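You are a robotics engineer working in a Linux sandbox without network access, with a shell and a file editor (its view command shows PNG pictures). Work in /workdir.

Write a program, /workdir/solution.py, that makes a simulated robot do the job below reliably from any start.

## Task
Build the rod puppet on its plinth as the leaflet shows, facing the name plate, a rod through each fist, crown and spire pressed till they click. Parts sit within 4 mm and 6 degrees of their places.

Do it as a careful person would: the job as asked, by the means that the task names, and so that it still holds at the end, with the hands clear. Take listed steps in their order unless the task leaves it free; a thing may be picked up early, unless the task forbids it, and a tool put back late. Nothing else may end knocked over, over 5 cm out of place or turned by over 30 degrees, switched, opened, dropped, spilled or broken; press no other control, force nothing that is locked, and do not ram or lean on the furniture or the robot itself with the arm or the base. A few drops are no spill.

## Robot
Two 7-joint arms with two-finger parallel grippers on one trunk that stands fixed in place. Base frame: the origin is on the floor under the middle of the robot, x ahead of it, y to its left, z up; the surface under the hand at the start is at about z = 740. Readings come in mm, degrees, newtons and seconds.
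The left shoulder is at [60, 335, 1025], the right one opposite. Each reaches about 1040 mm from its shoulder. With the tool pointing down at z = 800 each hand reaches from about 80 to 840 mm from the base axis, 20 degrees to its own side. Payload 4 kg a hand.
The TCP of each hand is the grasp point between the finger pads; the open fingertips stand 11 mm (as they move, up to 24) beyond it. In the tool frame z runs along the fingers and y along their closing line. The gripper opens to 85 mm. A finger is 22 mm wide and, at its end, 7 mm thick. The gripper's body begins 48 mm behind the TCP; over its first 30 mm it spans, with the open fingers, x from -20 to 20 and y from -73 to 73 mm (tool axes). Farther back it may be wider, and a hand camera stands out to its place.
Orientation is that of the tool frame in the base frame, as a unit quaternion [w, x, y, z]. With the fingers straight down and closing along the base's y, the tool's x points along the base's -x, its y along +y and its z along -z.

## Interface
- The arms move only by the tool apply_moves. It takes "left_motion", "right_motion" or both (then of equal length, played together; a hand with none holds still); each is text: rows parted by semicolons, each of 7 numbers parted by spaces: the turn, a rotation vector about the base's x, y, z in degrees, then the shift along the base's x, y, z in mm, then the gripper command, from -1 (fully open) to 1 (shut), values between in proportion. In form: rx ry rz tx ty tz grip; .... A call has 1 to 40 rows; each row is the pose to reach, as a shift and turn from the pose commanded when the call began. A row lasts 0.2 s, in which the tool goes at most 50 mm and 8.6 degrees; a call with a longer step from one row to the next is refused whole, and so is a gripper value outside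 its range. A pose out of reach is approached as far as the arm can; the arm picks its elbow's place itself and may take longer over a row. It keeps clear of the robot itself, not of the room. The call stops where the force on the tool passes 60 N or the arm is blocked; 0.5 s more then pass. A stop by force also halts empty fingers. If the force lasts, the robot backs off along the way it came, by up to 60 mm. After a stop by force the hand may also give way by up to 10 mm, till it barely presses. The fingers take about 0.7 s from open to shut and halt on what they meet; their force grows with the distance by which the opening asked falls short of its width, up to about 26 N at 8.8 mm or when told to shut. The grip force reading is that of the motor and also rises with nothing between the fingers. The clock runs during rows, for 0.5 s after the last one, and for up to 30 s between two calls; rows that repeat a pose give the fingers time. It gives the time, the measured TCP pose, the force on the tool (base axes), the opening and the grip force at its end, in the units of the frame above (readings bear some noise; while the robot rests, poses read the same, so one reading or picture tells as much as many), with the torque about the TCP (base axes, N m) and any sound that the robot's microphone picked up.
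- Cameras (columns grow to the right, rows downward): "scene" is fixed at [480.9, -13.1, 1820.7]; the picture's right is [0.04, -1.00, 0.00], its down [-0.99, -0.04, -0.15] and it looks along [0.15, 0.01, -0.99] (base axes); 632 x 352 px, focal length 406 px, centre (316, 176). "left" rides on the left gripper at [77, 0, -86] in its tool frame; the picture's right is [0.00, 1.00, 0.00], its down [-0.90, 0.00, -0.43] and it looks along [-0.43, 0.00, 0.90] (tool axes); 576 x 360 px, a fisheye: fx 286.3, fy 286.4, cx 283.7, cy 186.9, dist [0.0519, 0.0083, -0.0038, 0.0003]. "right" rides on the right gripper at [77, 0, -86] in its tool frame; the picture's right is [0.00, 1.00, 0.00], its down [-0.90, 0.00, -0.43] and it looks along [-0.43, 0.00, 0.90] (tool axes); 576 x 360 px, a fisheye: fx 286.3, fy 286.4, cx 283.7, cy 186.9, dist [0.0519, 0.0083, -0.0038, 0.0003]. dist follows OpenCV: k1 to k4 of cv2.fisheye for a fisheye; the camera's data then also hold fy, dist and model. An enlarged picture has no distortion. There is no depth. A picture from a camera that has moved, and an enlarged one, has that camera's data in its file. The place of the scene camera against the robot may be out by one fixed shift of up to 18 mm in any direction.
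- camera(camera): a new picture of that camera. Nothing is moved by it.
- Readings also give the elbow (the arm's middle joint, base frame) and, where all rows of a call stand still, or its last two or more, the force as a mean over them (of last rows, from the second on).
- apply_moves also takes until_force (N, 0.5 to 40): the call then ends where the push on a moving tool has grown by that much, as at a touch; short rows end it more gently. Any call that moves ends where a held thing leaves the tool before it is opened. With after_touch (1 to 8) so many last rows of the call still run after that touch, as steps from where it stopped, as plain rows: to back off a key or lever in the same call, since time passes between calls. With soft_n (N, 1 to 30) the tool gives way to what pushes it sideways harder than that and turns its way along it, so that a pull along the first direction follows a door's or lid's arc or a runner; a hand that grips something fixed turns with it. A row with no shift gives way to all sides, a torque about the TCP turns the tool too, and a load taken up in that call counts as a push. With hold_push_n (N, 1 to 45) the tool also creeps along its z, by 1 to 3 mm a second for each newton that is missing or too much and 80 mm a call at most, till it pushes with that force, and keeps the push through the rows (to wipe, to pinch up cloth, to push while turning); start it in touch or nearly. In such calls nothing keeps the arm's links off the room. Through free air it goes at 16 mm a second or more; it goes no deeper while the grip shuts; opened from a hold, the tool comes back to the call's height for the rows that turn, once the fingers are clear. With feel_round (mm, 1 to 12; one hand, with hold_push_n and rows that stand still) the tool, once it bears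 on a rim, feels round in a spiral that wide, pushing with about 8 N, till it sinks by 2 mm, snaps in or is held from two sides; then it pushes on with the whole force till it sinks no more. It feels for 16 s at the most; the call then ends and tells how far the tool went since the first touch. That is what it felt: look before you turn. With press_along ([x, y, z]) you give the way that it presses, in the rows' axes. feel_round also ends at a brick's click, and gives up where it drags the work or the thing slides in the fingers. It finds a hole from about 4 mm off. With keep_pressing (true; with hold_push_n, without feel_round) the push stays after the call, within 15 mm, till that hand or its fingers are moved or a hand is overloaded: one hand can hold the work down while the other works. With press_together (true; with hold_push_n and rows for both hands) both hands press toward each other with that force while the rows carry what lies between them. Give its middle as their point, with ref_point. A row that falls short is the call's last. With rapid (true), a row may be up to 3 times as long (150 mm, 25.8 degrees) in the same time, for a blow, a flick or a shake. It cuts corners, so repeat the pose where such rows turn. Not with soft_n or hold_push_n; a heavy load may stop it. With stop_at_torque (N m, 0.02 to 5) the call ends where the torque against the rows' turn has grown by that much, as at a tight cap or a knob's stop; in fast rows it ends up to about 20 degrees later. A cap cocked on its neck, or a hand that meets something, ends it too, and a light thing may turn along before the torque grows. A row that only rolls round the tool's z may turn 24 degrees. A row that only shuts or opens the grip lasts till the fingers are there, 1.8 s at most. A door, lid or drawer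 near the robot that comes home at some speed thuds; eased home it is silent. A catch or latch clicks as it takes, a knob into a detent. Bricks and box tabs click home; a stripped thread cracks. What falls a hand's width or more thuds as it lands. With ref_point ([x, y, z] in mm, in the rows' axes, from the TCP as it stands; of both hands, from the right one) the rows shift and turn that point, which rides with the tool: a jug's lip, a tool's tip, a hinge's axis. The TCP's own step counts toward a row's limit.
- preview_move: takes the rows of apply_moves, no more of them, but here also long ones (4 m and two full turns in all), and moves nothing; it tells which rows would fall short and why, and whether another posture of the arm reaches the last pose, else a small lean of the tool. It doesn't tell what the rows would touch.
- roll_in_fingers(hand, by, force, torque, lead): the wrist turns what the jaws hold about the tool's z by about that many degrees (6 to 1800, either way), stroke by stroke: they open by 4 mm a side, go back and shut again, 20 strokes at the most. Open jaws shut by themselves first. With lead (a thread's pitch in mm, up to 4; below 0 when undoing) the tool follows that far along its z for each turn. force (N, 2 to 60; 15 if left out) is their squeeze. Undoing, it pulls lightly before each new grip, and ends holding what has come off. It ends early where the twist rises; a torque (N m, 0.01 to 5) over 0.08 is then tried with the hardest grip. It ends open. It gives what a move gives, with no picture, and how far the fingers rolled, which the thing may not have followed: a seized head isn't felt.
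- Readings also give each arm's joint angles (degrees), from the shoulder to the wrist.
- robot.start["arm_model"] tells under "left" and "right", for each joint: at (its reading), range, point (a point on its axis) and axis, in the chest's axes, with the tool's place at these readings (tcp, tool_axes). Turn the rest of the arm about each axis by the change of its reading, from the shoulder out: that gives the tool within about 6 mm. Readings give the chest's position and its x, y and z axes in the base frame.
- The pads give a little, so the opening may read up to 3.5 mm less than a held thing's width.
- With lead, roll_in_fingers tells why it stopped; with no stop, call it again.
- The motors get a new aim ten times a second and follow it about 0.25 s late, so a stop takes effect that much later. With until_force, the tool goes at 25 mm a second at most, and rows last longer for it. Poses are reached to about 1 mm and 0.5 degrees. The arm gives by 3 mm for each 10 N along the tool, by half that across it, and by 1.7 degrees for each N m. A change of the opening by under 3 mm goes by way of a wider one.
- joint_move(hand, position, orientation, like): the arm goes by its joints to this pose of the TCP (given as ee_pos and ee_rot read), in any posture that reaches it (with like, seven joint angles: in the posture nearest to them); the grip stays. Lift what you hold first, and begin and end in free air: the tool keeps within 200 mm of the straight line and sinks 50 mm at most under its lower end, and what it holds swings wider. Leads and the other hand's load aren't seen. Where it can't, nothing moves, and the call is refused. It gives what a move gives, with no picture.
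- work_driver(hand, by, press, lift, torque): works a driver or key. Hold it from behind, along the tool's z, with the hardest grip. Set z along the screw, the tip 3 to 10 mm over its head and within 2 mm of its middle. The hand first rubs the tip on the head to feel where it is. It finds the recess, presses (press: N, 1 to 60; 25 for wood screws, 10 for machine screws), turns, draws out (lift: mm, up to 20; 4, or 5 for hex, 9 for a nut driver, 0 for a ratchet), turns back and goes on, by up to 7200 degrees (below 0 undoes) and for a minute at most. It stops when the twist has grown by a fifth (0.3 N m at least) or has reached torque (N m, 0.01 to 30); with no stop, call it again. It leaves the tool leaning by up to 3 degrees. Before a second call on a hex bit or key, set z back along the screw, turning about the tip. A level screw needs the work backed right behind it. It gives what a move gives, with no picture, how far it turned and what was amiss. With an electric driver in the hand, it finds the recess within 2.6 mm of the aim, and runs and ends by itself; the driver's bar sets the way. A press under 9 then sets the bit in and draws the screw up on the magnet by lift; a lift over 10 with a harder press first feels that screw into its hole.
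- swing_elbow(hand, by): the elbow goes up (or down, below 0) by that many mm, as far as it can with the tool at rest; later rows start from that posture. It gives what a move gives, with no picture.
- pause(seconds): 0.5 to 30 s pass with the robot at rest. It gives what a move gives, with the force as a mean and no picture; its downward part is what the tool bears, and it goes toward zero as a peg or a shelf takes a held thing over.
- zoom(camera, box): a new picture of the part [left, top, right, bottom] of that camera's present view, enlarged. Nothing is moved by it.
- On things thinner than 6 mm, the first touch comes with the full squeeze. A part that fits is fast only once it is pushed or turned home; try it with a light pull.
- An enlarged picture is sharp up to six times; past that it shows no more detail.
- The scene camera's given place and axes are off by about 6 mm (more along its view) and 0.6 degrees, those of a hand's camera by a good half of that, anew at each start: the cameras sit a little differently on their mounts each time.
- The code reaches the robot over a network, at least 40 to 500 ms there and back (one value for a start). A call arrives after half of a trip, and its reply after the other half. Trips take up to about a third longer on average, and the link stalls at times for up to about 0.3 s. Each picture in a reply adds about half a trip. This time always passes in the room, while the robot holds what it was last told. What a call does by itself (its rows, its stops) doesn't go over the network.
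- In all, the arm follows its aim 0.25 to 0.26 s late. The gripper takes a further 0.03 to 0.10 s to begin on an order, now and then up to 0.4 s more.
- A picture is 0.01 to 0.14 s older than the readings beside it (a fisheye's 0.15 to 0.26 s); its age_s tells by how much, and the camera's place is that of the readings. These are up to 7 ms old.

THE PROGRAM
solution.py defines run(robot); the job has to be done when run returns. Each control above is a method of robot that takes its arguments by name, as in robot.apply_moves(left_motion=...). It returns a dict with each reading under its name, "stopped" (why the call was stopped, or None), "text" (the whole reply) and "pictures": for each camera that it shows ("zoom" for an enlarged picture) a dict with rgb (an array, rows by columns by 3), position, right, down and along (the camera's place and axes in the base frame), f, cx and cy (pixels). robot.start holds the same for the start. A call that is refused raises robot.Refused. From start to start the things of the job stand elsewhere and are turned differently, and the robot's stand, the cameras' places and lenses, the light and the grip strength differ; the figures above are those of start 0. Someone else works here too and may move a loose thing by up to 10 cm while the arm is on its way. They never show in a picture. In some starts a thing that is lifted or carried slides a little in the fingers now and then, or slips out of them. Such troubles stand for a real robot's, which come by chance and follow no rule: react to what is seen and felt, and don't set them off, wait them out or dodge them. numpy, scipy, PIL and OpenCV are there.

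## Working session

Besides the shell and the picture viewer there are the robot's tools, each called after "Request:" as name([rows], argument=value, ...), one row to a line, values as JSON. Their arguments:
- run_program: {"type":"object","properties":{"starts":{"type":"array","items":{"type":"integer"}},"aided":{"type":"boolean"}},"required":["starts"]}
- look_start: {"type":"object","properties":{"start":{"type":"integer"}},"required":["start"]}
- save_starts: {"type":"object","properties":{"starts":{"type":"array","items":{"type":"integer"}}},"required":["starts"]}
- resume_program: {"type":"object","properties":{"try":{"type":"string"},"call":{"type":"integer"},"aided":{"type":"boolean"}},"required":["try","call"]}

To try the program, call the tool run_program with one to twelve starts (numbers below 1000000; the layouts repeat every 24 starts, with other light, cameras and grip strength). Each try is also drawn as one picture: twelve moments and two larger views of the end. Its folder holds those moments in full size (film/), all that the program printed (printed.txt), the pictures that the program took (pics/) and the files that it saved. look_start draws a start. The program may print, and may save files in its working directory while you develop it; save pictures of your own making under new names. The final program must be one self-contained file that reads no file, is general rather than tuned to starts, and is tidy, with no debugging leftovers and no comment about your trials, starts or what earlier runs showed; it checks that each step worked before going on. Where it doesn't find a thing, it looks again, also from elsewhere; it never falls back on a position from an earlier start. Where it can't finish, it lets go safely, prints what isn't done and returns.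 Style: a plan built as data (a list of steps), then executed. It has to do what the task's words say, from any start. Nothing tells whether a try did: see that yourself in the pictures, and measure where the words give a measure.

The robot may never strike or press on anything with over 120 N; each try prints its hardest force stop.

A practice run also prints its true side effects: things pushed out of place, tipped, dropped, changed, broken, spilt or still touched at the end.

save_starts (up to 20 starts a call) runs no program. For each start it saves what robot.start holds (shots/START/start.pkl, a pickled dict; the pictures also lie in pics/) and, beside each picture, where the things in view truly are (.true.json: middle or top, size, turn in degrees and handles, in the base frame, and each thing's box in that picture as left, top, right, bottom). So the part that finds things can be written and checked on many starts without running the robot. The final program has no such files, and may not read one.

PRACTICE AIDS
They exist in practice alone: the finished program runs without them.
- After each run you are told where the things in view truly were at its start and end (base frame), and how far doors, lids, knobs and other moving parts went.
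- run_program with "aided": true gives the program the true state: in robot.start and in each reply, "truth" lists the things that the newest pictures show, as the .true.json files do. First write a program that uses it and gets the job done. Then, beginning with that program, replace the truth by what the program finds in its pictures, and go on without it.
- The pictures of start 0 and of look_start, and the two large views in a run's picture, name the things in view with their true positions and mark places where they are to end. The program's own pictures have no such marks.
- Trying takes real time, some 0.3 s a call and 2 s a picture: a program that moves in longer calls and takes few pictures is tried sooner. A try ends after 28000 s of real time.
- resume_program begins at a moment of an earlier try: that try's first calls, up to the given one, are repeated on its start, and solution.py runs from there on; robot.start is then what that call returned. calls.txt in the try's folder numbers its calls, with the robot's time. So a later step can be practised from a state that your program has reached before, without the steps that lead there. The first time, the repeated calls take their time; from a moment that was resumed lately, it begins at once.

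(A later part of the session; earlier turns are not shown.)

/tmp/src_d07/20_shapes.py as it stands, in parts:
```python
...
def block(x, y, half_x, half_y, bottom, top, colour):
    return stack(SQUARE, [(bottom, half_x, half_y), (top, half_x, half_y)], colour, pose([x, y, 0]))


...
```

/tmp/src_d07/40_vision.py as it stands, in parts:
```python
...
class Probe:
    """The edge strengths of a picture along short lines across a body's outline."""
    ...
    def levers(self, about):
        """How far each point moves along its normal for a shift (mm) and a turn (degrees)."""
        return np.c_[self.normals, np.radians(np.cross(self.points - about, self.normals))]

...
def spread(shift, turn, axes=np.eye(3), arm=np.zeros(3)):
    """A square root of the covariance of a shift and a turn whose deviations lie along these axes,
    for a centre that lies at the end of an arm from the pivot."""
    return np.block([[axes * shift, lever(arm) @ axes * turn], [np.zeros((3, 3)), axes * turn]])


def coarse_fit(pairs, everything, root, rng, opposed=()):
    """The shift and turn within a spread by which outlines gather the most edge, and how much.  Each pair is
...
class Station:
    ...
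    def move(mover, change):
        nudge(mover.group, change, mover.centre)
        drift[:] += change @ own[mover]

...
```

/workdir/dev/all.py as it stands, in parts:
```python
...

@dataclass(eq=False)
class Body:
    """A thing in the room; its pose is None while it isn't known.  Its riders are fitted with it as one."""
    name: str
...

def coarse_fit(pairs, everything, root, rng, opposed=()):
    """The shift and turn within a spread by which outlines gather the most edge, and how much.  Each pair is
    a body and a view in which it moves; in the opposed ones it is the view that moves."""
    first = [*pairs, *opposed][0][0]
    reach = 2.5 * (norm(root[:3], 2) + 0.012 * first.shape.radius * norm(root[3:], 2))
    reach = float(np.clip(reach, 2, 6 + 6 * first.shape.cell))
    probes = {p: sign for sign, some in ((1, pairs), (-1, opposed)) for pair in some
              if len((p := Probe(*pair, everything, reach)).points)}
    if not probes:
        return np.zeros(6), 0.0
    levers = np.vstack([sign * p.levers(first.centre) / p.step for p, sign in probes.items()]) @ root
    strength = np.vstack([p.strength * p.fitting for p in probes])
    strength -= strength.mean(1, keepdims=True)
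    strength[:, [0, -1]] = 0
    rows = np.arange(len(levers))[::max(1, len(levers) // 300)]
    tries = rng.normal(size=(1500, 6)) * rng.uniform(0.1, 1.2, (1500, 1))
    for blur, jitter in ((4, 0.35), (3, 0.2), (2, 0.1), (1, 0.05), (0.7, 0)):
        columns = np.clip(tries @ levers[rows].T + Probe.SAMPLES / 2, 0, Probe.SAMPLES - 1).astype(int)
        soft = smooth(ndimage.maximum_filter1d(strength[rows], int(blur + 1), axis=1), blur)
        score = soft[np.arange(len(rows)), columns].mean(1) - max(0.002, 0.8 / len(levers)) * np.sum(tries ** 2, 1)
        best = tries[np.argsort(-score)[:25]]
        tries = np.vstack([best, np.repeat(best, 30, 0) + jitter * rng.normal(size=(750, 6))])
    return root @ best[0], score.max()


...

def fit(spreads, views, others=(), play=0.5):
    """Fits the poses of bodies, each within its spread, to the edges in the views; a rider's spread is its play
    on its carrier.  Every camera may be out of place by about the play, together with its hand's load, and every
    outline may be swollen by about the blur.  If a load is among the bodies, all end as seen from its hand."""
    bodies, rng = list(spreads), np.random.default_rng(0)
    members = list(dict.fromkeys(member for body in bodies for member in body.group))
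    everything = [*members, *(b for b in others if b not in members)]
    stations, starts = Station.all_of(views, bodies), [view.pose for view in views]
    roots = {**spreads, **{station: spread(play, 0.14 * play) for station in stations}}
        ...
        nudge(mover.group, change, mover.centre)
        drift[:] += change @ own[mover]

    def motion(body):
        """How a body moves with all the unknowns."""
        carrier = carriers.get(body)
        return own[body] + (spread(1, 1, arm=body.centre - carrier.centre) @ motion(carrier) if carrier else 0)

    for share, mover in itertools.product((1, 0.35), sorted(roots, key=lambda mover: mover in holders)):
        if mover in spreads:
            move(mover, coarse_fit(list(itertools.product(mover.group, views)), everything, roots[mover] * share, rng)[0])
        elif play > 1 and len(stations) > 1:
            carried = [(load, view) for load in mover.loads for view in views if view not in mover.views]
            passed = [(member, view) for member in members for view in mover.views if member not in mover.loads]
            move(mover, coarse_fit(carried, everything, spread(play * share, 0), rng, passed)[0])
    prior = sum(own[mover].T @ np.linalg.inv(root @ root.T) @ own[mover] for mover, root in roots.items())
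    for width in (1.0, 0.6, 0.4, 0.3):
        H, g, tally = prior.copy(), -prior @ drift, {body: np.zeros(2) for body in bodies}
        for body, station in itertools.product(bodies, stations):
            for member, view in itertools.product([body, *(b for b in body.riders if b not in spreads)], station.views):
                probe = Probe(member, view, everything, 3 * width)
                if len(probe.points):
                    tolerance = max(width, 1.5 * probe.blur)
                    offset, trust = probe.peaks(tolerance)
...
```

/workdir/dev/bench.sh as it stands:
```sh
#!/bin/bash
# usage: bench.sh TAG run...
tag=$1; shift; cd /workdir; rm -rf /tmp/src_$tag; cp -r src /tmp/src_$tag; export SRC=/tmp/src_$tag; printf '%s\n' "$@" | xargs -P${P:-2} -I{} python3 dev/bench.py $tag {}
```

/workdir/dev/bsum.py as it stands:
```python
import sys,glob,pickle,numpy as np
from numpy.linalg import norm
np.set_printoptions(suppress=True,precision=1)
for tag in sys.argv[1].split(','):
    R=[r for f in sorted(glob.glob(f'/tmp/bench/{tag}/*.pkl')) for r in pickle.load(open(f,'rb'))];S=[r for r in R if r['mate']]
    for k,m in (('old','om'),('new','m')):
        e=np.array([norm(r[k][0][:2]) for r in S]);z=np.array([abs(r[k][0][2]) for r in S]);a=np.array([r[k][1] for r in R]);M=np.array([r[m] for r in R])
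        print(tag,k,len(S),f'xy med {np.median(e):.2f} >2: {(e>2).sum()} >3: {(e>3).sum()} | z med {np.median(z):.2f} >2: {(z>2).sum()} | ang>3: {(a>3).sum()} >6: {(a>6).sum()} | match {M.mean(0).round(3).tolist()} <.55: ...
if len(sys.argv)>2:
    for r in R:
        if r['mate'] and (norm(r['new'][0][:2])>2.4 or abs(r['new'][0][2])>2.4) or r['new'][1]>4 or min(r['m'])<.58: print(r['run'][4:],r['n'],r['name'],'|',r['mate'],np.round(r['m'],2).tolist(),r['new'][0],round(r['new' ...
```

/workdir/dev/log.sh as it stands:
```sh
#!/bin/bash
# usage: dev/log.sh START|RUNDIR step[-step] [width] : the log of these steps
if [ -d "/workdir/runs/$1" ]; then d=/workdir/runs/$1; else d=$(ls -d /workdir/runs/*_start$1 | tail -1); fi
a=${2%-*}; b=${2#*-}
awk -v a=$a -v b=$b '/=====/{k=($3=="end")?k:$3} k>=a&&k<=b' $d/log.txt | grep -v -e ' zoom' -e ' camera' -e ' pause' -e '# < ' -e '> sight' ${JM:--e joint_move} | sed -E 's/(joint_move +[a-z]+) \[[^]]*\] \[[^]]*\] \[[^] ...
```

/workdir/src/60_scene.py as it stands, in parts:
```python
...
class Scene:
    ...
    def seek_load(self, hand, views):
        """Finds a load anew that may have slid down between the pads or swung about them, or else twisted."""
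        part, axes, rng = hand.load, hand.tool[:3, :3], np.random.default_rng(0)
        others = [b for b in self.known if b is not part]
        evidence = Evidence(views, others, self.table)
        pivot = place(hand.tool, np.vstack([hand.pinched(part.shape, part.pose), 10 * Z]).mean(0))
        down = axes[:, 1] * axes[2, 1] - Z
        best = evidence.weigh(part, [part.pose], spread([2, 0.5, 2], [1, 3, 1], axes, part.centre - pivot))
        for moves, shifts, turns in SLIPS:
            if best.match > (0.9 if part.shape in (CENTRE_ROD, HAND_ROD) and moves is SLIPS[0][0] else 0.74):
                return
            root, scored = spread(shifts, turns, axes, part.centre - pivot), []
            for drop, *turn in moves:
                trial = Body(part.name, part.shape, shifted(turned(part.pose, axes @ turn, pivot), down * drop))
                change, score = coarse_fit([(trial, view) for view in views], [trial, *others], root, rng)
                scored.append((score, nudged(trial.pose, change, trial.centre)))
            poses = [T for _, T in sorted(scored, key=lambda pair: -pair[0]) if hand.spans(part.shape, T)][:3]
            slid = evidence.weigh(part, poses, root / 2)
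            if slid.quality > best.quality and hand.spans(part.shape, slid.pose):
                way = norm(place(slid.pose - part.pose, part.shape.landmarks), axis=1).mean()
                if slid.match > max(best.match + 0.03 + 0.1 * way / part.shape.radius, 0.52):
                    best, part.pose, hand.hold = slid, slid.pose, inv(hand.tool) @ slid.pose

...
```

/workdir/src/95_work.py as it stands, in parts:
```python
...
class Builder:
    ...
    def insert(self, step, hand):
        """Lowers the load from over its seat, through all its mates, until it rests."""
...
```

```bash
cd /workdir; pkill -f bench.py; python3 - <<'E'
import sys; sys.path.insert(0,'dev'); from ed import *
block(V,"def coarse_fit(","    reach = 2.5 *",'''def coarse_fit(bodies, views, everything, root, rng):
    """The shift and turn within a spread by which the bodies' outlines gather the most edge, and how much."""
    first = bodies[0]
''')
sub(V,"others=(), play=0.5):","others=(), play=PLAY):","\n@dataclass(eq=False)\nclass Body","\nPLAY = 0.7\n\n\n@dataclass(eq=False)\nclass Body",
'''            carried = [(load, view) for load in mover.loads for view in views if view not in mover.views]
            passed = [(member, view) for member in members for view in mover.views if member not in mover.loads]
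            move(mover, coarse_fit(carried, everything, spread(play * share, 0), rng, passed)[0])
''','''            move(mover, -coarse_fit(members, mover.views, everything, spread(play * share, 0), rng)[0])
''',"sorted(roots, key=lambda mover: mover in holders))","roots)","elif play > 1 and","elif play > PLAY and",
'''    probes = {p: sign for sign, some in ((1, pairs), (-1, opposed)) for pair in some
              if len((p := Probe(*pair, everything, reach)).points)}
''','''    probes = [p for body in bodies for view in views if len((p := Probe(body, view, everything, reach)).points)]
''',"[sign * p.levers(first.centre) / p.step for p, sign in probes.items()]","[p.levers(first.centre) / p.step for p in probes]",
"coarse_fit(list(itertools.product(mover.group, views)), everything","coarse_fit(mover.group, views, everything")
sub(SC,"coarse_fit([(trial, view) for view in views], [trial","coarse_fit([trial], views, [trial")
E
grep -n "coarse_fit" src/*.py | cut -c1-160
(NEWCAL=1 P=1 dev/bench.sh d07 028_start161 027_start140 028_start157 027_start136 > /tmp/bench_d07.out 2>&1 &)
JM="-e xxxx" dev/log.sh 161 5 200 | head -40; cat dev/real.py dev/fake.py | head -120
```

```text
src/40_vision.py:290:def coarse_fit(bodies, views, everything, root, rng):
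src/40_vision.py:358:            move(mover, coarse_fit(mover.group, views, everything, roots[mover] * share, rng)[0])
src/40_vision.py:360:            move(mover, -coarse_fit(members, mover.views, everything, spread(play * share, 0), rng)[0])
src/60_scene.py:101:                change, score = coarse_fit([trial], views, [trial, *others], root, rng)
===== 5 collar call 494 sim 1018 real 1279 cpu 271 mem 426
> pickings collar
> watch left
495 1025s mv L 2r 0 0 0 0 0 0 -1 -> [642.7,-5.6,1014.5] [0.4,0.6,0.8] 85 
496 1028s jm left -> [607.9,322.5,835] [0.4,0.7,-0.4] 85 1 
499 1032s jm right -> [566.4,170.2,830.7] [-0.7,-0.3,-1.5] 85.4 0 
look 33: collar m=0.81 L=319 d=[-0.7 0.5 0.8] r=[-0.3 0.1 1.2] E=[-1.8 0.4 0.3] tilt 0/0
grasp at [-0 -1 28] z=[-0.1 -0.24 -0.97] y=[-0.93 0.37 0 ] w=33.6; world z=[0.22 0.13 -0.97]
> grip right collar
503 1036s mv R 6r -0.3 0.1 1.2 5.2 3.9 -24.1 0 -> [571.7,174.6,807.3] [-0.5,0.7,-1] 43.6 
504 1039s mv R 8r 0 0 0 7 4.2 -30.9 0 5 -> [578.2,178.6,776.6] [0.4,0.7,1.2] 43.6 
505 1041s mv R 6r 0 0 0 1.8 0.6 -8.1 0 5 -> [580,178.3,768.9] [0.1,0.4,0.7] 43.6 
506 1042s mv R 2r 0 0 0 0 0 0 1 -> [579.9,178.4,769.2] [-1,0.7,0.6] 33.8 
507 1045s mv R 12r 0 0 0 0 0 65 1 -> [579.4,179.4,834.3] [0.2,-1.1,1.6] 33.8 
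> recover
> set_down right
508 1057s jm left -> [536.8,408.7,1045.8] [0.6,-0.1,-0.2] 85 2 
509 1060s jm right -> [555.7,163.5,1067.6] [-0.2,0.7,-0.6] 33.8 1 
510 1062s jm right -> [786.7,-80.6,934.3] [0.2,-0.9,-0.5] 33.8 1 
511 1064s jm right -> [786.5,-80.8,813.9] [0.7,-0.4,0.2] 33.8 0 
512 1066s mv R 10r 0 0 0 0 0 -33 1 4 -> [787,-78.3,782.8] [-0.1,-0.7,-0.7] 33.8 
513 1070s mv R 21r 0 0 0 0 0 -20 1 4 -> [786.9,-80.5,769.2] [0.4,0.3,0.2] 33.8 TOUCH 17
514 1072s mv R 3r 0 0 0 0 0 0 0 -> [787.2,-79.5,769.1] [0.6,-0.6,0.3] 44.4 
515 1074s mv R 7r 0 0 0 -6.1 -2.5 24.1 0 8 -> [780.5,-82.8,791.9] [-0.8,-1,0.2] 44.4 
516 1075s mv R 4r 0 0 0 -9.7 -3.9 38.6 0 -> [771.1,-86.1,830.8] [-0.3,-0.7,-0.1] 44.4 
517 1077s mv R 2r 0 0 0 0 0 0 -1 -> [771.1,-86.2,830.4] [-0.5,0.1,0.4] 84.7 
518 1078s jm left -> [528.8,384.3,1039.9] [0.6,-0.7,0.1] 85 2 
521 1081s jm right -> [743.1,-98.5,944.8] [0.2,-0.6,0.3] 84.7 0 
522 1088s jm right -> [480.7,-338.5,1271.3] [0.5,-0.4,0.3] 84.7 7 
523 1091s jm right -> [480.3,-338.4,1051] [0.1,-0.3,0.7] 84.7 7 
526 1095s jm left -> [614.5,80,1067] [0.2,-0.3,-0.4] 85 1 
530 1100s jm left -> [557.5,-78.1,1089.5] [-0.2,-0.5,0.1] 85 1 
535 1108s jm left -> [454.3,10,1026] [0.7,-1.3,0.4] 85 5 
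539 1112s jm left -> [505.7,169.5,975.1] [-0.2,0.4,-1.2] 85 3 
540 1115s jm left -> [487.1,376.3,1020.6] [0,-0.6,0.2] 85 3 
543 1119s jm right -> [527.8,-171.4,1061.2] [0.4,-0.2,0.2] 84.7 4 
547 1124s jm right -> [558.5,-48.3,1088] [0.1,-0.3,0] 84.7 1 
552 1131s jm right -> [366.1,-5.3,998.5] [-0.7,0.8,-0.8] 84.7 1 
556 1135s jm right -> [378.2,-224.4,959.1] [-0.5,-0.2,0.1] 84.7 2 
557 1139s jm right -> [486.3,-367.2,1056.6] [-0.8,0,-0.8] 84.7 7 
# real surveyed scenes for every layout
from fake import *
REAL={0:'023_start48',4:'023_start52',6:'023_start54',7:'023_start55',10:'023_start58',12:'023_start60',13:'023_start61',14:'024_start62',15:'024_start63',16:'024_start64',18:'024_start66',19:'024_start67',21:'024_start69',22:'024_start70',
      1:'021_start25/visits2.pkl',3:'021_start27',5:'021_start29/visits2.pkl',20:'021_start44',17:'025_start89/visits2.pkl',9:'021_start33',2:'017_start2',8:'017_start8',11:'017_start11',23:'017_start23'}
def set_real(sc,n):
    set_truth(sc,n);f=REAL[n];A=load(f'runs/{f}' if 'pkl' in f else f'runs/{f}/visits.pkl')['after']
    for b in sc.things:
        if b.shape in (UPPER_ARM,LEAFLET,LIMB_TRAY,BODY_TRAY,FOREARM) and A[b.name] is not None: b.pose=on_table(A[b.name]) if b in sc.trays else A[b.name]
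    if n==5: b=next(b for b in sc.parts if b.shape is UPPER_ARM and b.pose[2,3]>850);b.pose=sc.trays[0].pose@pose([38,-35,72])
    d=f'runs/{f.split("/")[0]}'
    for g in (f'{d}/scene1.pkl',f'{d}/state_01.pkl'):
        if os.path.exists(g): sc.table=load(g)['table'];break
def built_upto(b,k):
    for step in PLAN[:k]: p=b.bodies[step.name];p.pose=b.seat(step);b.scene.built.append(p)
# kinematic stand-in for the robot, to try planning offline
from lib import *
class Fake:
    class Refused(Exception): pass
    def __init__(s,n):
        s.start=load(f'shots/{n}/start.pkl');s.r=dict(s.start);s.ch={k:Chain(s.start['arm_model'][k],np.array(s.start['chest position'])) for k in('left','right')};s.r.update(time_s=0,stopped=None,text='click');s.moves=0;s.grip=None
    def set(s,side,T,q):
        x,y,z,w=Rotation.from_matrix(T[:3,:3]).as_quat();s.r={**s.r,side+'_ee_pos':T[:3,3].round(1).tolist(),side+'_ee_rot':[w,x,y,z],side+'_joint angles':list(q)}
    def joint_move(s,hand,position,orientation,like):
        w,x,y,z=orientation;s.r['time_s']+=1+abs(np.array(like)-s.r[hand+'_joint angles']).max()/18;s.moves+=1
        s.set(hand,pose(position,Rotation.from_quat([x,y,z,w]).as_matrix()),like);return s.r
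    def pause(s,seconds):s.r['time_s']+=seconds;return s.r
    def camera(s,camera):return s.r
    def zoom(s,camera,box):return {**s.r,'pictures':{'zoom':s.start['pictures'][camera]}}
    def apply_moves(s,**k):
        side=next(a[:-7] for a in k if a.endswith('motion'));rows=k[side+'_motion'].split(';');r=np.array(rows[-1].split(),float)
        w,x,y,z=s.r[side+'_ee_rot'];T=pose(np.array(s.r[side+'_ee_pos'])+r[3:6],rot(r[:3])@Rotation.from_quat([x,y,z,w]).as_matrix())
        Q=s.ch[side].postures(T);q=Q[norm(Q-s.r[side+'_joint angles'],axis=1).argmin()];s.set(side,T,q);s.r['time_s']+=.2*len(rows)+.5
        o=42.5*(1-r[6]);s.r[side+'_width']=o if o>0 else (s.r[side+'_width'] if s.shut(side) else s.grip);s.r[side+'_shut']=o==0
        return s.r
    def shut(s,side): return s.r.get(side+'_shut')
def truth_of(n):
    seen={}
    for f in glob.glob(f'shots/{n}/pics/*.true.json'):
        for x in json.load(open(f))['things']: seen[x['name']+str(x['centre'])]=x
    return list(seen.values())
def set_truth(scene,n):
    T=truth_of(n);rng=np.random.default_rng(n)
    for x in T:
        if x['name'] not in NAMES: continue
        t=true_body(x);b=next(b for b in scene.things if b.shape is t.shape and b.pose is None)
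        if x['tilt']>10:
            R=rot(Z*x['yaw'])@rests(t.shape)[rng.integers(300)];p=np.array(x['centre'])-R@t.shape.centre
            p[2]=(740 if x['foot_top_z'][0]<752 else 760)-(t.shape.cloud@R[2]).min();t.pose=pose(p,R)
        b.pose=t.pose
    a,b=true_trays(T);scene.trays[1].pose,scene.trays[0].pose=a.pose,b.pose
    scene.leaflet.pose=load('runs/015_start9/scene.pkl')['leaflet'] if 0 else LEAF
    scene.unseen.pose=None
    scene.table=ConvexHull(np.array([[420,-560],[1100,-660],[1200,480],[520,600.]])).equations
LEAF=pose([909,-59,740],rot(Z*-99))
```

```bash
cd /workdir; cat /tmp/bench_d07.out | tail -20; python3 dev/bsum.py d07 x | tail -30; wc -l src/*.py; ps aux | grep python | head
```

```text
d07 old 0 xy med nan >2: 0 >3: 0 | z med nan >2: 0 | ang>3: 0 >6: 0 | match nan <.55: 0 <.65: 0 
d07 new 0 xy med nan >2: 0 >3: 0 | z med nan >2: 0 | ang>3: 0 >6: 0 | match nan <.55: 0 <.65: 0 slid 0 t nan
    21 src/00_head.py
    85 src/10_geom.py
   170 src/20_shapes.py
   103 src/25_models.py
    81 src/30_kin.py
   411 src/40_vision.py
   199 src/45_search.py
    85 src/50_room.py
   322 src/55_hand.py
   308 src/60_scene.py
   194 src/65_grasps.py
    67 src/90_plan.py
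   720 src/95_work.py
  2766 total
agent     3193  0.0  0.0   3660  2408 ?        S    12:46   0:00 xargs -P1 -I{} python3 dev/bench.py d07 {}
agent     3220  0.0  0.0   4320  2664 ?        S    12:46   0:00 grep python
numpy/_core/fromnumeric.py:3860: RuntimeWarning: Mean of empty slice.
  return _methods._mean(a, axis=axis, dtype=dtype,
numpy/_core/_methods.py:144: RuntimeWarning: invalid value encountered in scalar divide
  ret = ret.dtype.type(ret / rcount)
/workdir/dev/bsum.py:8: RuntimeWarning: Mean of empty slice.
  print(tag,k,len(S),f'xy med {np.median(e):.2f} >2: {(e>2).sum()} >3: {(e>3).sum()} | z med {np.median(z):.2f} >2: {(z>2).sum()} | ang>3: {(a>3).sum()} >6: {(a>6).sum()} | match {M.mean(0).round(3).tolist()} <.55: {(M<.55).sum(0)} <.65: {(M<.65).sum(0)}', f"slid {sum(r['slid'] for r in R)} t {np.mean([r['t'] for r in R]):.1f}"*(k=='new'))
```

```bash
cd /workdir; cat src/55_hand.py
```

```text
# ------------------------------------------------------------------------------------------- hands

WORK_AREA = np.array([660, -70, 760.0])
WIDE_BERTH, NARROW_BERTH = (28.0, 0.2), (14.0, 0.05)
RETREATS = ((120, 0), (120, 120), (0, 120), (220, 0), (50, 50), (220, 120))
SWEEPS = np.array([1, 1, 0.7, 0.8, 0.5, 0.5, 0.35])
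LINKS, LINK_RADIUS = 12, 55.0
MARGIN, EMPTY = 3.0, 2.5


class Hand:
    """One arm with its gripper and camera."""

    def __init__(self, robot, side, things):
        self.robot, self.side, self.things = robot, side, things
        self.chain = Chain(robot.start["arm_model"][side], np.array(robot.start["chest position"]))
        self.other = self.load = self.hold = None
        self.clicked, self.rng = False, np.random.default_rng(0)
        self.read(robot.start)
        self.aim, self.lag, self.opening = self.tool, np.zeros(3), 85.0
        self.camera = Camera(self)

    def read(self, reply):
        w, x, y, z = reply[f"{self.side}_ee_rot"]
        self.tool = pose(reply[f"{self.side}_ee_pos"], Rotation.from_quat([x, y, z, w]).as_matrix())
        self.q = np.array(reply[f"{self.side}_joint angles"], float)
        self.force = np.array(reply[f"{self.side}_force"], float)
        self.width = reply[f"{self.side}_width"]
        if self.load:
            self.load.pose = self.tool @ self.hold

    def call(self, control, **arguments):
        reply = control(**arguments)
        self.other.read(reply)
        self.read(reply)
        self.clicked |= any(sound in str(reply.get("heard")) for sound in ("snap", "click"))
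        for hand in (self, self.other):
            if hand.load and hand.width < EMPTY:
                lost, hand.load, hand.aim = hand.load, None, hand.tool
                lost.pose = None
                raise Lost(f"the {lost.name} slipped out of the fingers")
        return reply

    def rest(self, seconds=0.5):
        return self.call(self.robot.pause, seconds=seconds)

    def pinched(self, shape, T):
        """The points of a shape at this pose that lie between the pads, in the tool's frame."""
        points = place(inv(self.tool) @ T, shape.surface[0][:3000])
        return points[(abs(points[:, 0]) < 12) & (abs(points[:, 2] - finger_end(self.width) + 18) < 19)]

    def spans(self, shape, T):
        """Whether a shape at this pose just fills the gap between the pads."""
        y = self.pinched(shape, T)[:, 1]
        return all(abs(np.max(side * y, initial=-9) - self.width / 2 - 0.8) < 3.5 for side in (-1, 1))

    @property
    def obstacles(self):
        return [b for b in self.things if b.pose is not None and b is not self.load and b is not self.other.load]

    def spheres(self, q=None, tool=None, loaded=True):
        """The spheres of arm, hand and load: as they are now, or in these postures."""
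        if q is None:
            q, tool = self.q, self.tool
        own, elbow, wrist = self.chain.forward(q)
        shares = np.linspace(0, 1, 7)[:, None]
        elbow, wrist = elbow[..., None, :], wrist[..., None, :]
        links = np.concatenate([self.chain.shoulder + shares[1:] * (elbow - self.chain.shoulder),
                                elbow + shares[1:] * (wrist - elbow)], -2)
        links = np.concatenate([links, np.full(links.shape[:-1] + (1,), LINK_RADIUS)], -1)
        carried = gripper(round(min(85, max(self.width, 0))))
        if self.load and loaded:
            cloud = self.load.shape.cloud
            cloud = cloud[::max(1, len(cloud) // 80)]
            carried = np.vstack([carried, np.c_[place(self.hold, cloud), np.full(len(cloud), 2.0)]])
        return np.concatenate([links, moved(own if tool is None else tool, carried)], -2)

    def clearance(self, q, tool=None):
        spheres = self.spheres(q, tool)
        return np.minimum.reduce([clearance(spheres, self.obstacles), apart(spheres, self.other.spheres()),
                                  apart(spheres[..., 6:, :], TRUNK)])

    def reaches(self, ways):
        """Whether the wrist is within the arm's length and well clear of things all along each way."""
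        wrists = ways[..., :3, 3] - WRIST_TO_TCP * ways[..., :3, 2]
        within = np.all(norm(wrists - self.chain.shoulder, axis=-1) < UPPER_LINK + LOWER_LINK - 8, 1)
        within[within] = clearance(wrists[within], self.obstacles, 80.0) > LINK_RADIUS + 16
        return within

    def efforts(self, ways):
        """For each way (a few tool poses) and posture: what it costs, and the joint angles along it."""
        q = self.chain.postures(ways)
        elbow = self.chain.forward(q)[1]
        cost = self.chain.strain(q) + np.tile((SWIVELS - 15) / 70, 2) ** 2
        cost += np.clip(120 - bounds_clearance(elbow), 0, None) / 40
        cost[(bounds_clearance(elbow) < 70) | (elbow[..., 1] * self.chain.outward < 60) | (elbow[..., 2] < 960)] = np.inf
        steps = abs(np.diff(q, axis=1, append=q[:, -1:])).max((1, 3))
        return np.where(steps < 50, cost.max(1), np.inf), np.swapaxes(q, 1, 2)

    def choices(self, ways, costs, margin, avoid=None):
        """The ways whose start is clear by the margin and whose arm is clear all along, the cheapest
        first: their number, and the joint angles and spheres along them."""
        costs = np.where(self.reaches(ways), costs, np.inf)
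        rows = np.argsort(costs)[:min(1500, np.isfinite(costs).sum())]
        if not len(rows):
            return
        effort, q = self.efforts(ways[rows])
        effort = effort + abs(q[:, :, 0] - self.q).max(-1) / 70 + costs[rows, None]
        order = np.argsort(effort, axis=None)[:np.isfinite(effort).sum()]
        failures = np.zeros(len(rows))
        for i, k in zip(*np.unravel_index(order, effort.shape)):
            if failures[i] < 8:
                spheres = self.spheres(q[i, k], ways[rows[i]])
                if (avoid is not None and apart(spheres[:, LINKS:], avoid).min() < 0
                        or clearance(spheres[0, LINKS:], self.obstacles) < margin):
                    failures[i] = np.inf
                elif (clearance(spheres[:, :LINKS], self.obstacles).min() > 15 and apart(spheres[:, 6:], TRUNK).min() > 5
                      and (avoid is None or apart(spheres[:, :LINKS], avoid).min() > 0)):
                    failures[i] += 4
                    yield rows[i], q[i, k], spheres
                else:
                    failures[i] += 1

    def go(self, ways, costs=0.0, margin=MARGIN, avoid=None):
        """Goes to the start of the cheapest way that it can reach, and tells which that is."""
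        other = self.other.spheres() + [0, 0, 0, margin]
        choices = self.choices(ways, costs, margin, other if avoid is None else np.vstack([other, avoid]))
        tried = []
        for i, q, _ in itertools.islice(choices, 6):
            if max(gap(ways[i, 0], self.tool)) < 1.5 or self._travel(ways[i, 0], q[0], *WIDE_BERTH):
                return i
            tried.append((i, q))
        for i, q in tried[:3]:
            if self._travel(ways[i, 0], q[0], *NARROW_BERTH):
                return i
        raise NoWay(f"the {self.side} hand finds no clear way")

    def park(self, avoid=None):
        """Goes up to its own side of the table."""
        outward = self.chain.outward
        poses = self.viewpoints(WORK_AREA + 330 * outward * Y, heading(np.array([-12, 10, -35]) * outward, -52), [440, 520])
        self.go(poses[:, None], margin=20, avoid=avoid)

    def _travel(self, target, goal, margin, slope):
        """Follows a clear route by the joints, in shorter legs where a long one is refused."""
        for longest in (150, 50, 20):
            route = self._route(goal, margin, slope)
            if route is None:
                return False
            with contextlib.suppress(self.robot.Refused):
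                for q in [q for leg in zip(route, route[1:]) for q in self._halts(*leg, longest)][:-1]:
                    self._joint_move(self.chain.forward(q)[0], q)
                self._joint_move(target, goal)
                return True
        return False

    def _halts(self, a, b, longest):
        """Postures on the way from a to b between which the tool goes nearly straight."""
        way = self.chain.forward(np.linspace(a, b, 20))[0][:, :3, 3]
        if (abs(b - a).max() <= longest and way[:, 2].min() > min(way[0, 2], way[-1, 2]) - 35
                and norm(way - np.linspace(way[0], way[-1], 20), axis=1).max() < 170):
            return [b]
        middle = max(np.linspace(a, b, 11)[4:7], key=lambda q: min(abs(q[5]), 25))
        return self._halts(a, middle, longest) + self._halts(middle, b, longest)

    def _lures(self, q, other, rng):
        """Postures towards which a route may leave its end q: drawn back and up, folded, and scattered."""
        end = self.chain.forward(q)[0]
        options = self.chain.postures(np.array([shifted(end, up * Z - back * end[:3, 2]) for up, back in RETREATS]))
        yield from options[np.arange(len(options)), norm(options - q, axis=-1).argmin(1)]
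        while True:
            folded = np.where(rng.random(7) < 0.5, q, other) + rng.normal(size=7) * [20, 0, 20, 0, 10, 10, 10]
            folded[[1, 3]] = rng.uniform([10, 35], [45, 100])
            yield folded
            yield (q + rng.random(7) * (other - q) + rng.normal(size=7) * rng.uniform(8, 35)
                   - rng.random() * np.array([0, 25, 0, 15, 0, 0, 0]))
            yield q + rng.normal(size=7) * 30

    def _route(self, goal, margin, slope):
        """Postures from here to the goal with straight ways between them, or None.  The ways are clear
        by the margin, and by less towards both ends.  Paths grow from both ends till two of them meet."""
        error = self.tool[:3, 3] - self.chain.forward(self.q)[0][:3, 3]
        ends, rooms = (self.tool, self.chain.forward(goal)[0]), (self.clearance(self.q, self.tool), self.clearance(goal))

        def advance(a, b):
            """The posture b if the way there is clear, else one well short of the obstacle, or None."""
            q = np.linspace(a, b, int(abs((b - a) * SWEEPS).max() / 1.2) + 3)
            tools = shifted(self.chain.forward(q)[0], error * np.exp(-abs(q - self.q).max(1, keepdims=True) / 20))
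            need = np.minimum(margin, np.min([room - 2 + slope * norm((tools - end)[:, :3, 3], axis=1)
                                              for end, room in zip(ends, rooms)], 0))
            for k in range(1, len(q), 12):
                blocked = self.clearance(q[k:k + 12], tools[k:k + 12]) < need[k:k + 12]
                if blocked.any():
                    return next(filter(self.chain.steady, q[3:int(0.8 * (k + blocked.argmax()))][::-1]), None)
            return b

        def grow(paths, target):
            path = min(paths, key=lambda path: norm((path[-1] - target) * SWEEPS))
            if (q := advance(path[-1], target)) is not None:
                paths.append([*path, q])
            return q

        def straightened(path):
            k = next((k for k in range(len(path) - 1, 1, -1) if advance(path[0], path[k]) is path[k]), 1)
            return path[:1] + (straightened(path[k:]) if len(path) > 1 else [])

        if advance(self.q, goal) is goal:
            return [self.q, goal]
        trees = [[self.q]], [[goal]]
        lures = [filter(self.chain.steady, self._lures(*pair, self.rng)) for pair in ((self.q, goal), (goal, self.q))]
        for side in (0, 1) * 130:
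            q = grow(trees[side], next(lures[side]))
            if q is not None and grow(trees[1 - side], q) is q:
                return straightened(trees[0][-1] + trees[1][-1][-2::-1])
        return None

    def _joint_move(self, target, q):
        x, y, z, w = Rotation.from_matrix(target[:3, :3]).as_quat().tolist()
        reply = self.call(self.robot.joint_move, hand=self.side, position=target[:3, 3].tolist(),
                          orientation=[w, x, y, z], like=q.tolist())
        self.aim = self.tool if reply["stopped"] else target
        self.lag = (self.tool - self.aim)[:3, 3] / 2
        if reply["stopped"]:
            raise Trouble(f"the {self.side} arm was stopped: {reply['stopped']}")

    def slide(self, target=None, opening=None, step=30.0, settle=1, insist=True, **options):
        """Moves the tool along a straight line, so many mm a row, and sets the fingers.  If it insists,
        a free other hand that is in the way has to make room."""
        start, target = self.aim, self.aim if target is None else target
        self.opening = self.opening if opening is None else float(np.clip(opening, 0, 85))
        distance, turn = gap(target, start)
        count = min(max(1, math.ceil(distance / step), math.ceil(turn / min(6, step))), 40 - settle)
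        way = between(start, target, np.minimum(np.arange(1, count + settle + 1) / count, 1))
        rows = np.c_[rotvec(way[:, :3, :3] @ start[:3, :3].T), way[:, :3, 3] - start[:3, 3],
                     np.full(len(way), 1 - self.opening / 42.5)]
        motion = "; ".join(" ".join(f"{v:.3f}" for v in row) for row in rows)
        reply = self.call(self.robot.apply_moves, **{f"{self.side}_motion": motion}, **options)
        self.aim = target
        if "out of reach" in reply["text"]:
            self.aim = self.tool
            if insist and "the other arm" in reply["text"] and not self.other.load:
                self.other.park()
                return self.slide(target, None, step, settle, False, **options)
            if not reply["stopped"] and gap(self.tool, target)[0] > 6:
                raise NoWay(f"the {self.side} arm falls short")
        elif "on the row's line" in (reply["stopped"] or "") and distance > 0.1:
            done = (self.tool[:3, 3] - start[:3, 3]) @ (target[:3, 3] - start[:3, 3]) / distance ** 2
            self.aim = between(start, target, [np.clip(done, 0, 1)])[0]
        elif reply["stopped"]:
            self.aim = self.tool
        else:
            self.lag = (self.lag + (self.tool - self.aim)[:3, 3]) / 2
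        return reply

    def open(self):
        if self.opening < 85 and not self.load:
            self.slide(opening=85)

    def let_go(self, least=0.0):
        """Opens the fingers a little and draws them back along themselves."""
        self.load = None
        self.slide(opening=max(self.width + FINGER_PLAY, least), settle=2)
        self.slide(backed(self.aim, [25])[0], step=4, settle=0, until_force=8)
        self.slide(backed(self.aim, [BACK_OFF - 25])[0], step=15)

    def carry(self, target, **options):
        """Moves the load along a straight line to this pose."""
        wanted = target @ inv(self.hold)
        return self.slide(pose(wanted[:3, 3] - self.lag, wanted[:3, :3] @ self.tool[:3, :3].T @ self.aim[:3, :3]), **options)

    def viewpoints(self, point, directions, distances, glances=(0,)):
        """Tool poses from which the camera sees a point clear of the fingers: at every roll, and
        looking past it sideways by these angles."""
        directions = np.reshape(directions, (-1, 1, 1, 3))
        rolls = rot(Z * np.arange(0, 360, 30.0)[:, None])[:, None] @ rot(np.outer(glances, Y)) @ rot(X * -14)
        eyes = point - directions * np.reshape(distances, (-1, 1, 1))
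        return (pose(eyes, axes_from(directions, np.cross(directions, [0.01, 0, 1])) @ rolls.reshape(-1, 3, 3))
                @ inv(self.camera.mount)).reshape(-1, 4, 4)


class Camera:
    """The camera that rides on a hand."""

    def __init__(self, hand):
        self.hand, self.lens = hand, hand.robot.start["pictures"][hand.side]
        self.mount = inv(hand.tool) @ camera_pose(self.lens)
        self.correction, self.colour_table = np.eye(4), None

    def balance(self, views):
        """Learns the camera's colours from the table top, the bluest of what it shows."""
        tones = np.vstack([v.table_tones() for v in views if v.camera is self])
        warmth = tones[:, 0] + tones[:, 1]
        self.colour_table = colour_table(np.median(tones[warmth < np.percentile(warmth, 20) + 0.07], 0))

    @property
    def pose(self):
        return self.hand.tool @ self.mount @ self.correction

    def screens(self):
        """The spheres of the robot that may stand in the way."""
        spheres = np.vstack([h.spheres(loaded=False) for h in (self.hand, self.hand.other)])
        return spheres[norm(spheres[:, :3] - self.pose[:3, 3], axis=1) > spheres[:, 3] + 25]

    def view(self, points=None):
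        """A new view: of all, or enlarged to hold the points; None if they are out of sight."""
        robot, side = self.hand.robot, self.hand.side
        if points is None:
            return self._view(robot.camera(camera=side)["pictures"][side])
        size = np.array(self.lens["rgb"].shape[1::-1])
        pixels = to_pixels(self.lens, self.pose, points)
        if not np.all((pixels > 0) & (pixels < size), 1).any():
            return None
        low, high = np.clip(pixels.min(0) - 4, 0, size), np.clip(pixels.max(0) + 4, 0, size)
        half = np.maximum((high - low) / 2, size[0] / 14)
        middle = np.clip((low + high) / 2, half, size - half)
        box = np.rint([*middle - half, *middle + half]).astype(int).tolist()
        return self._view(robot.zoom(camera=side, box=box)["pictures"]["zoom"])

    def _view(self, picture):
        """The picture's place is taken from the hand's reading, so that eye and fingers agree."""
        return View(picture | {"position": place(self.hand.tool, self.mount[:3, 3])}, self, self.screens())
```

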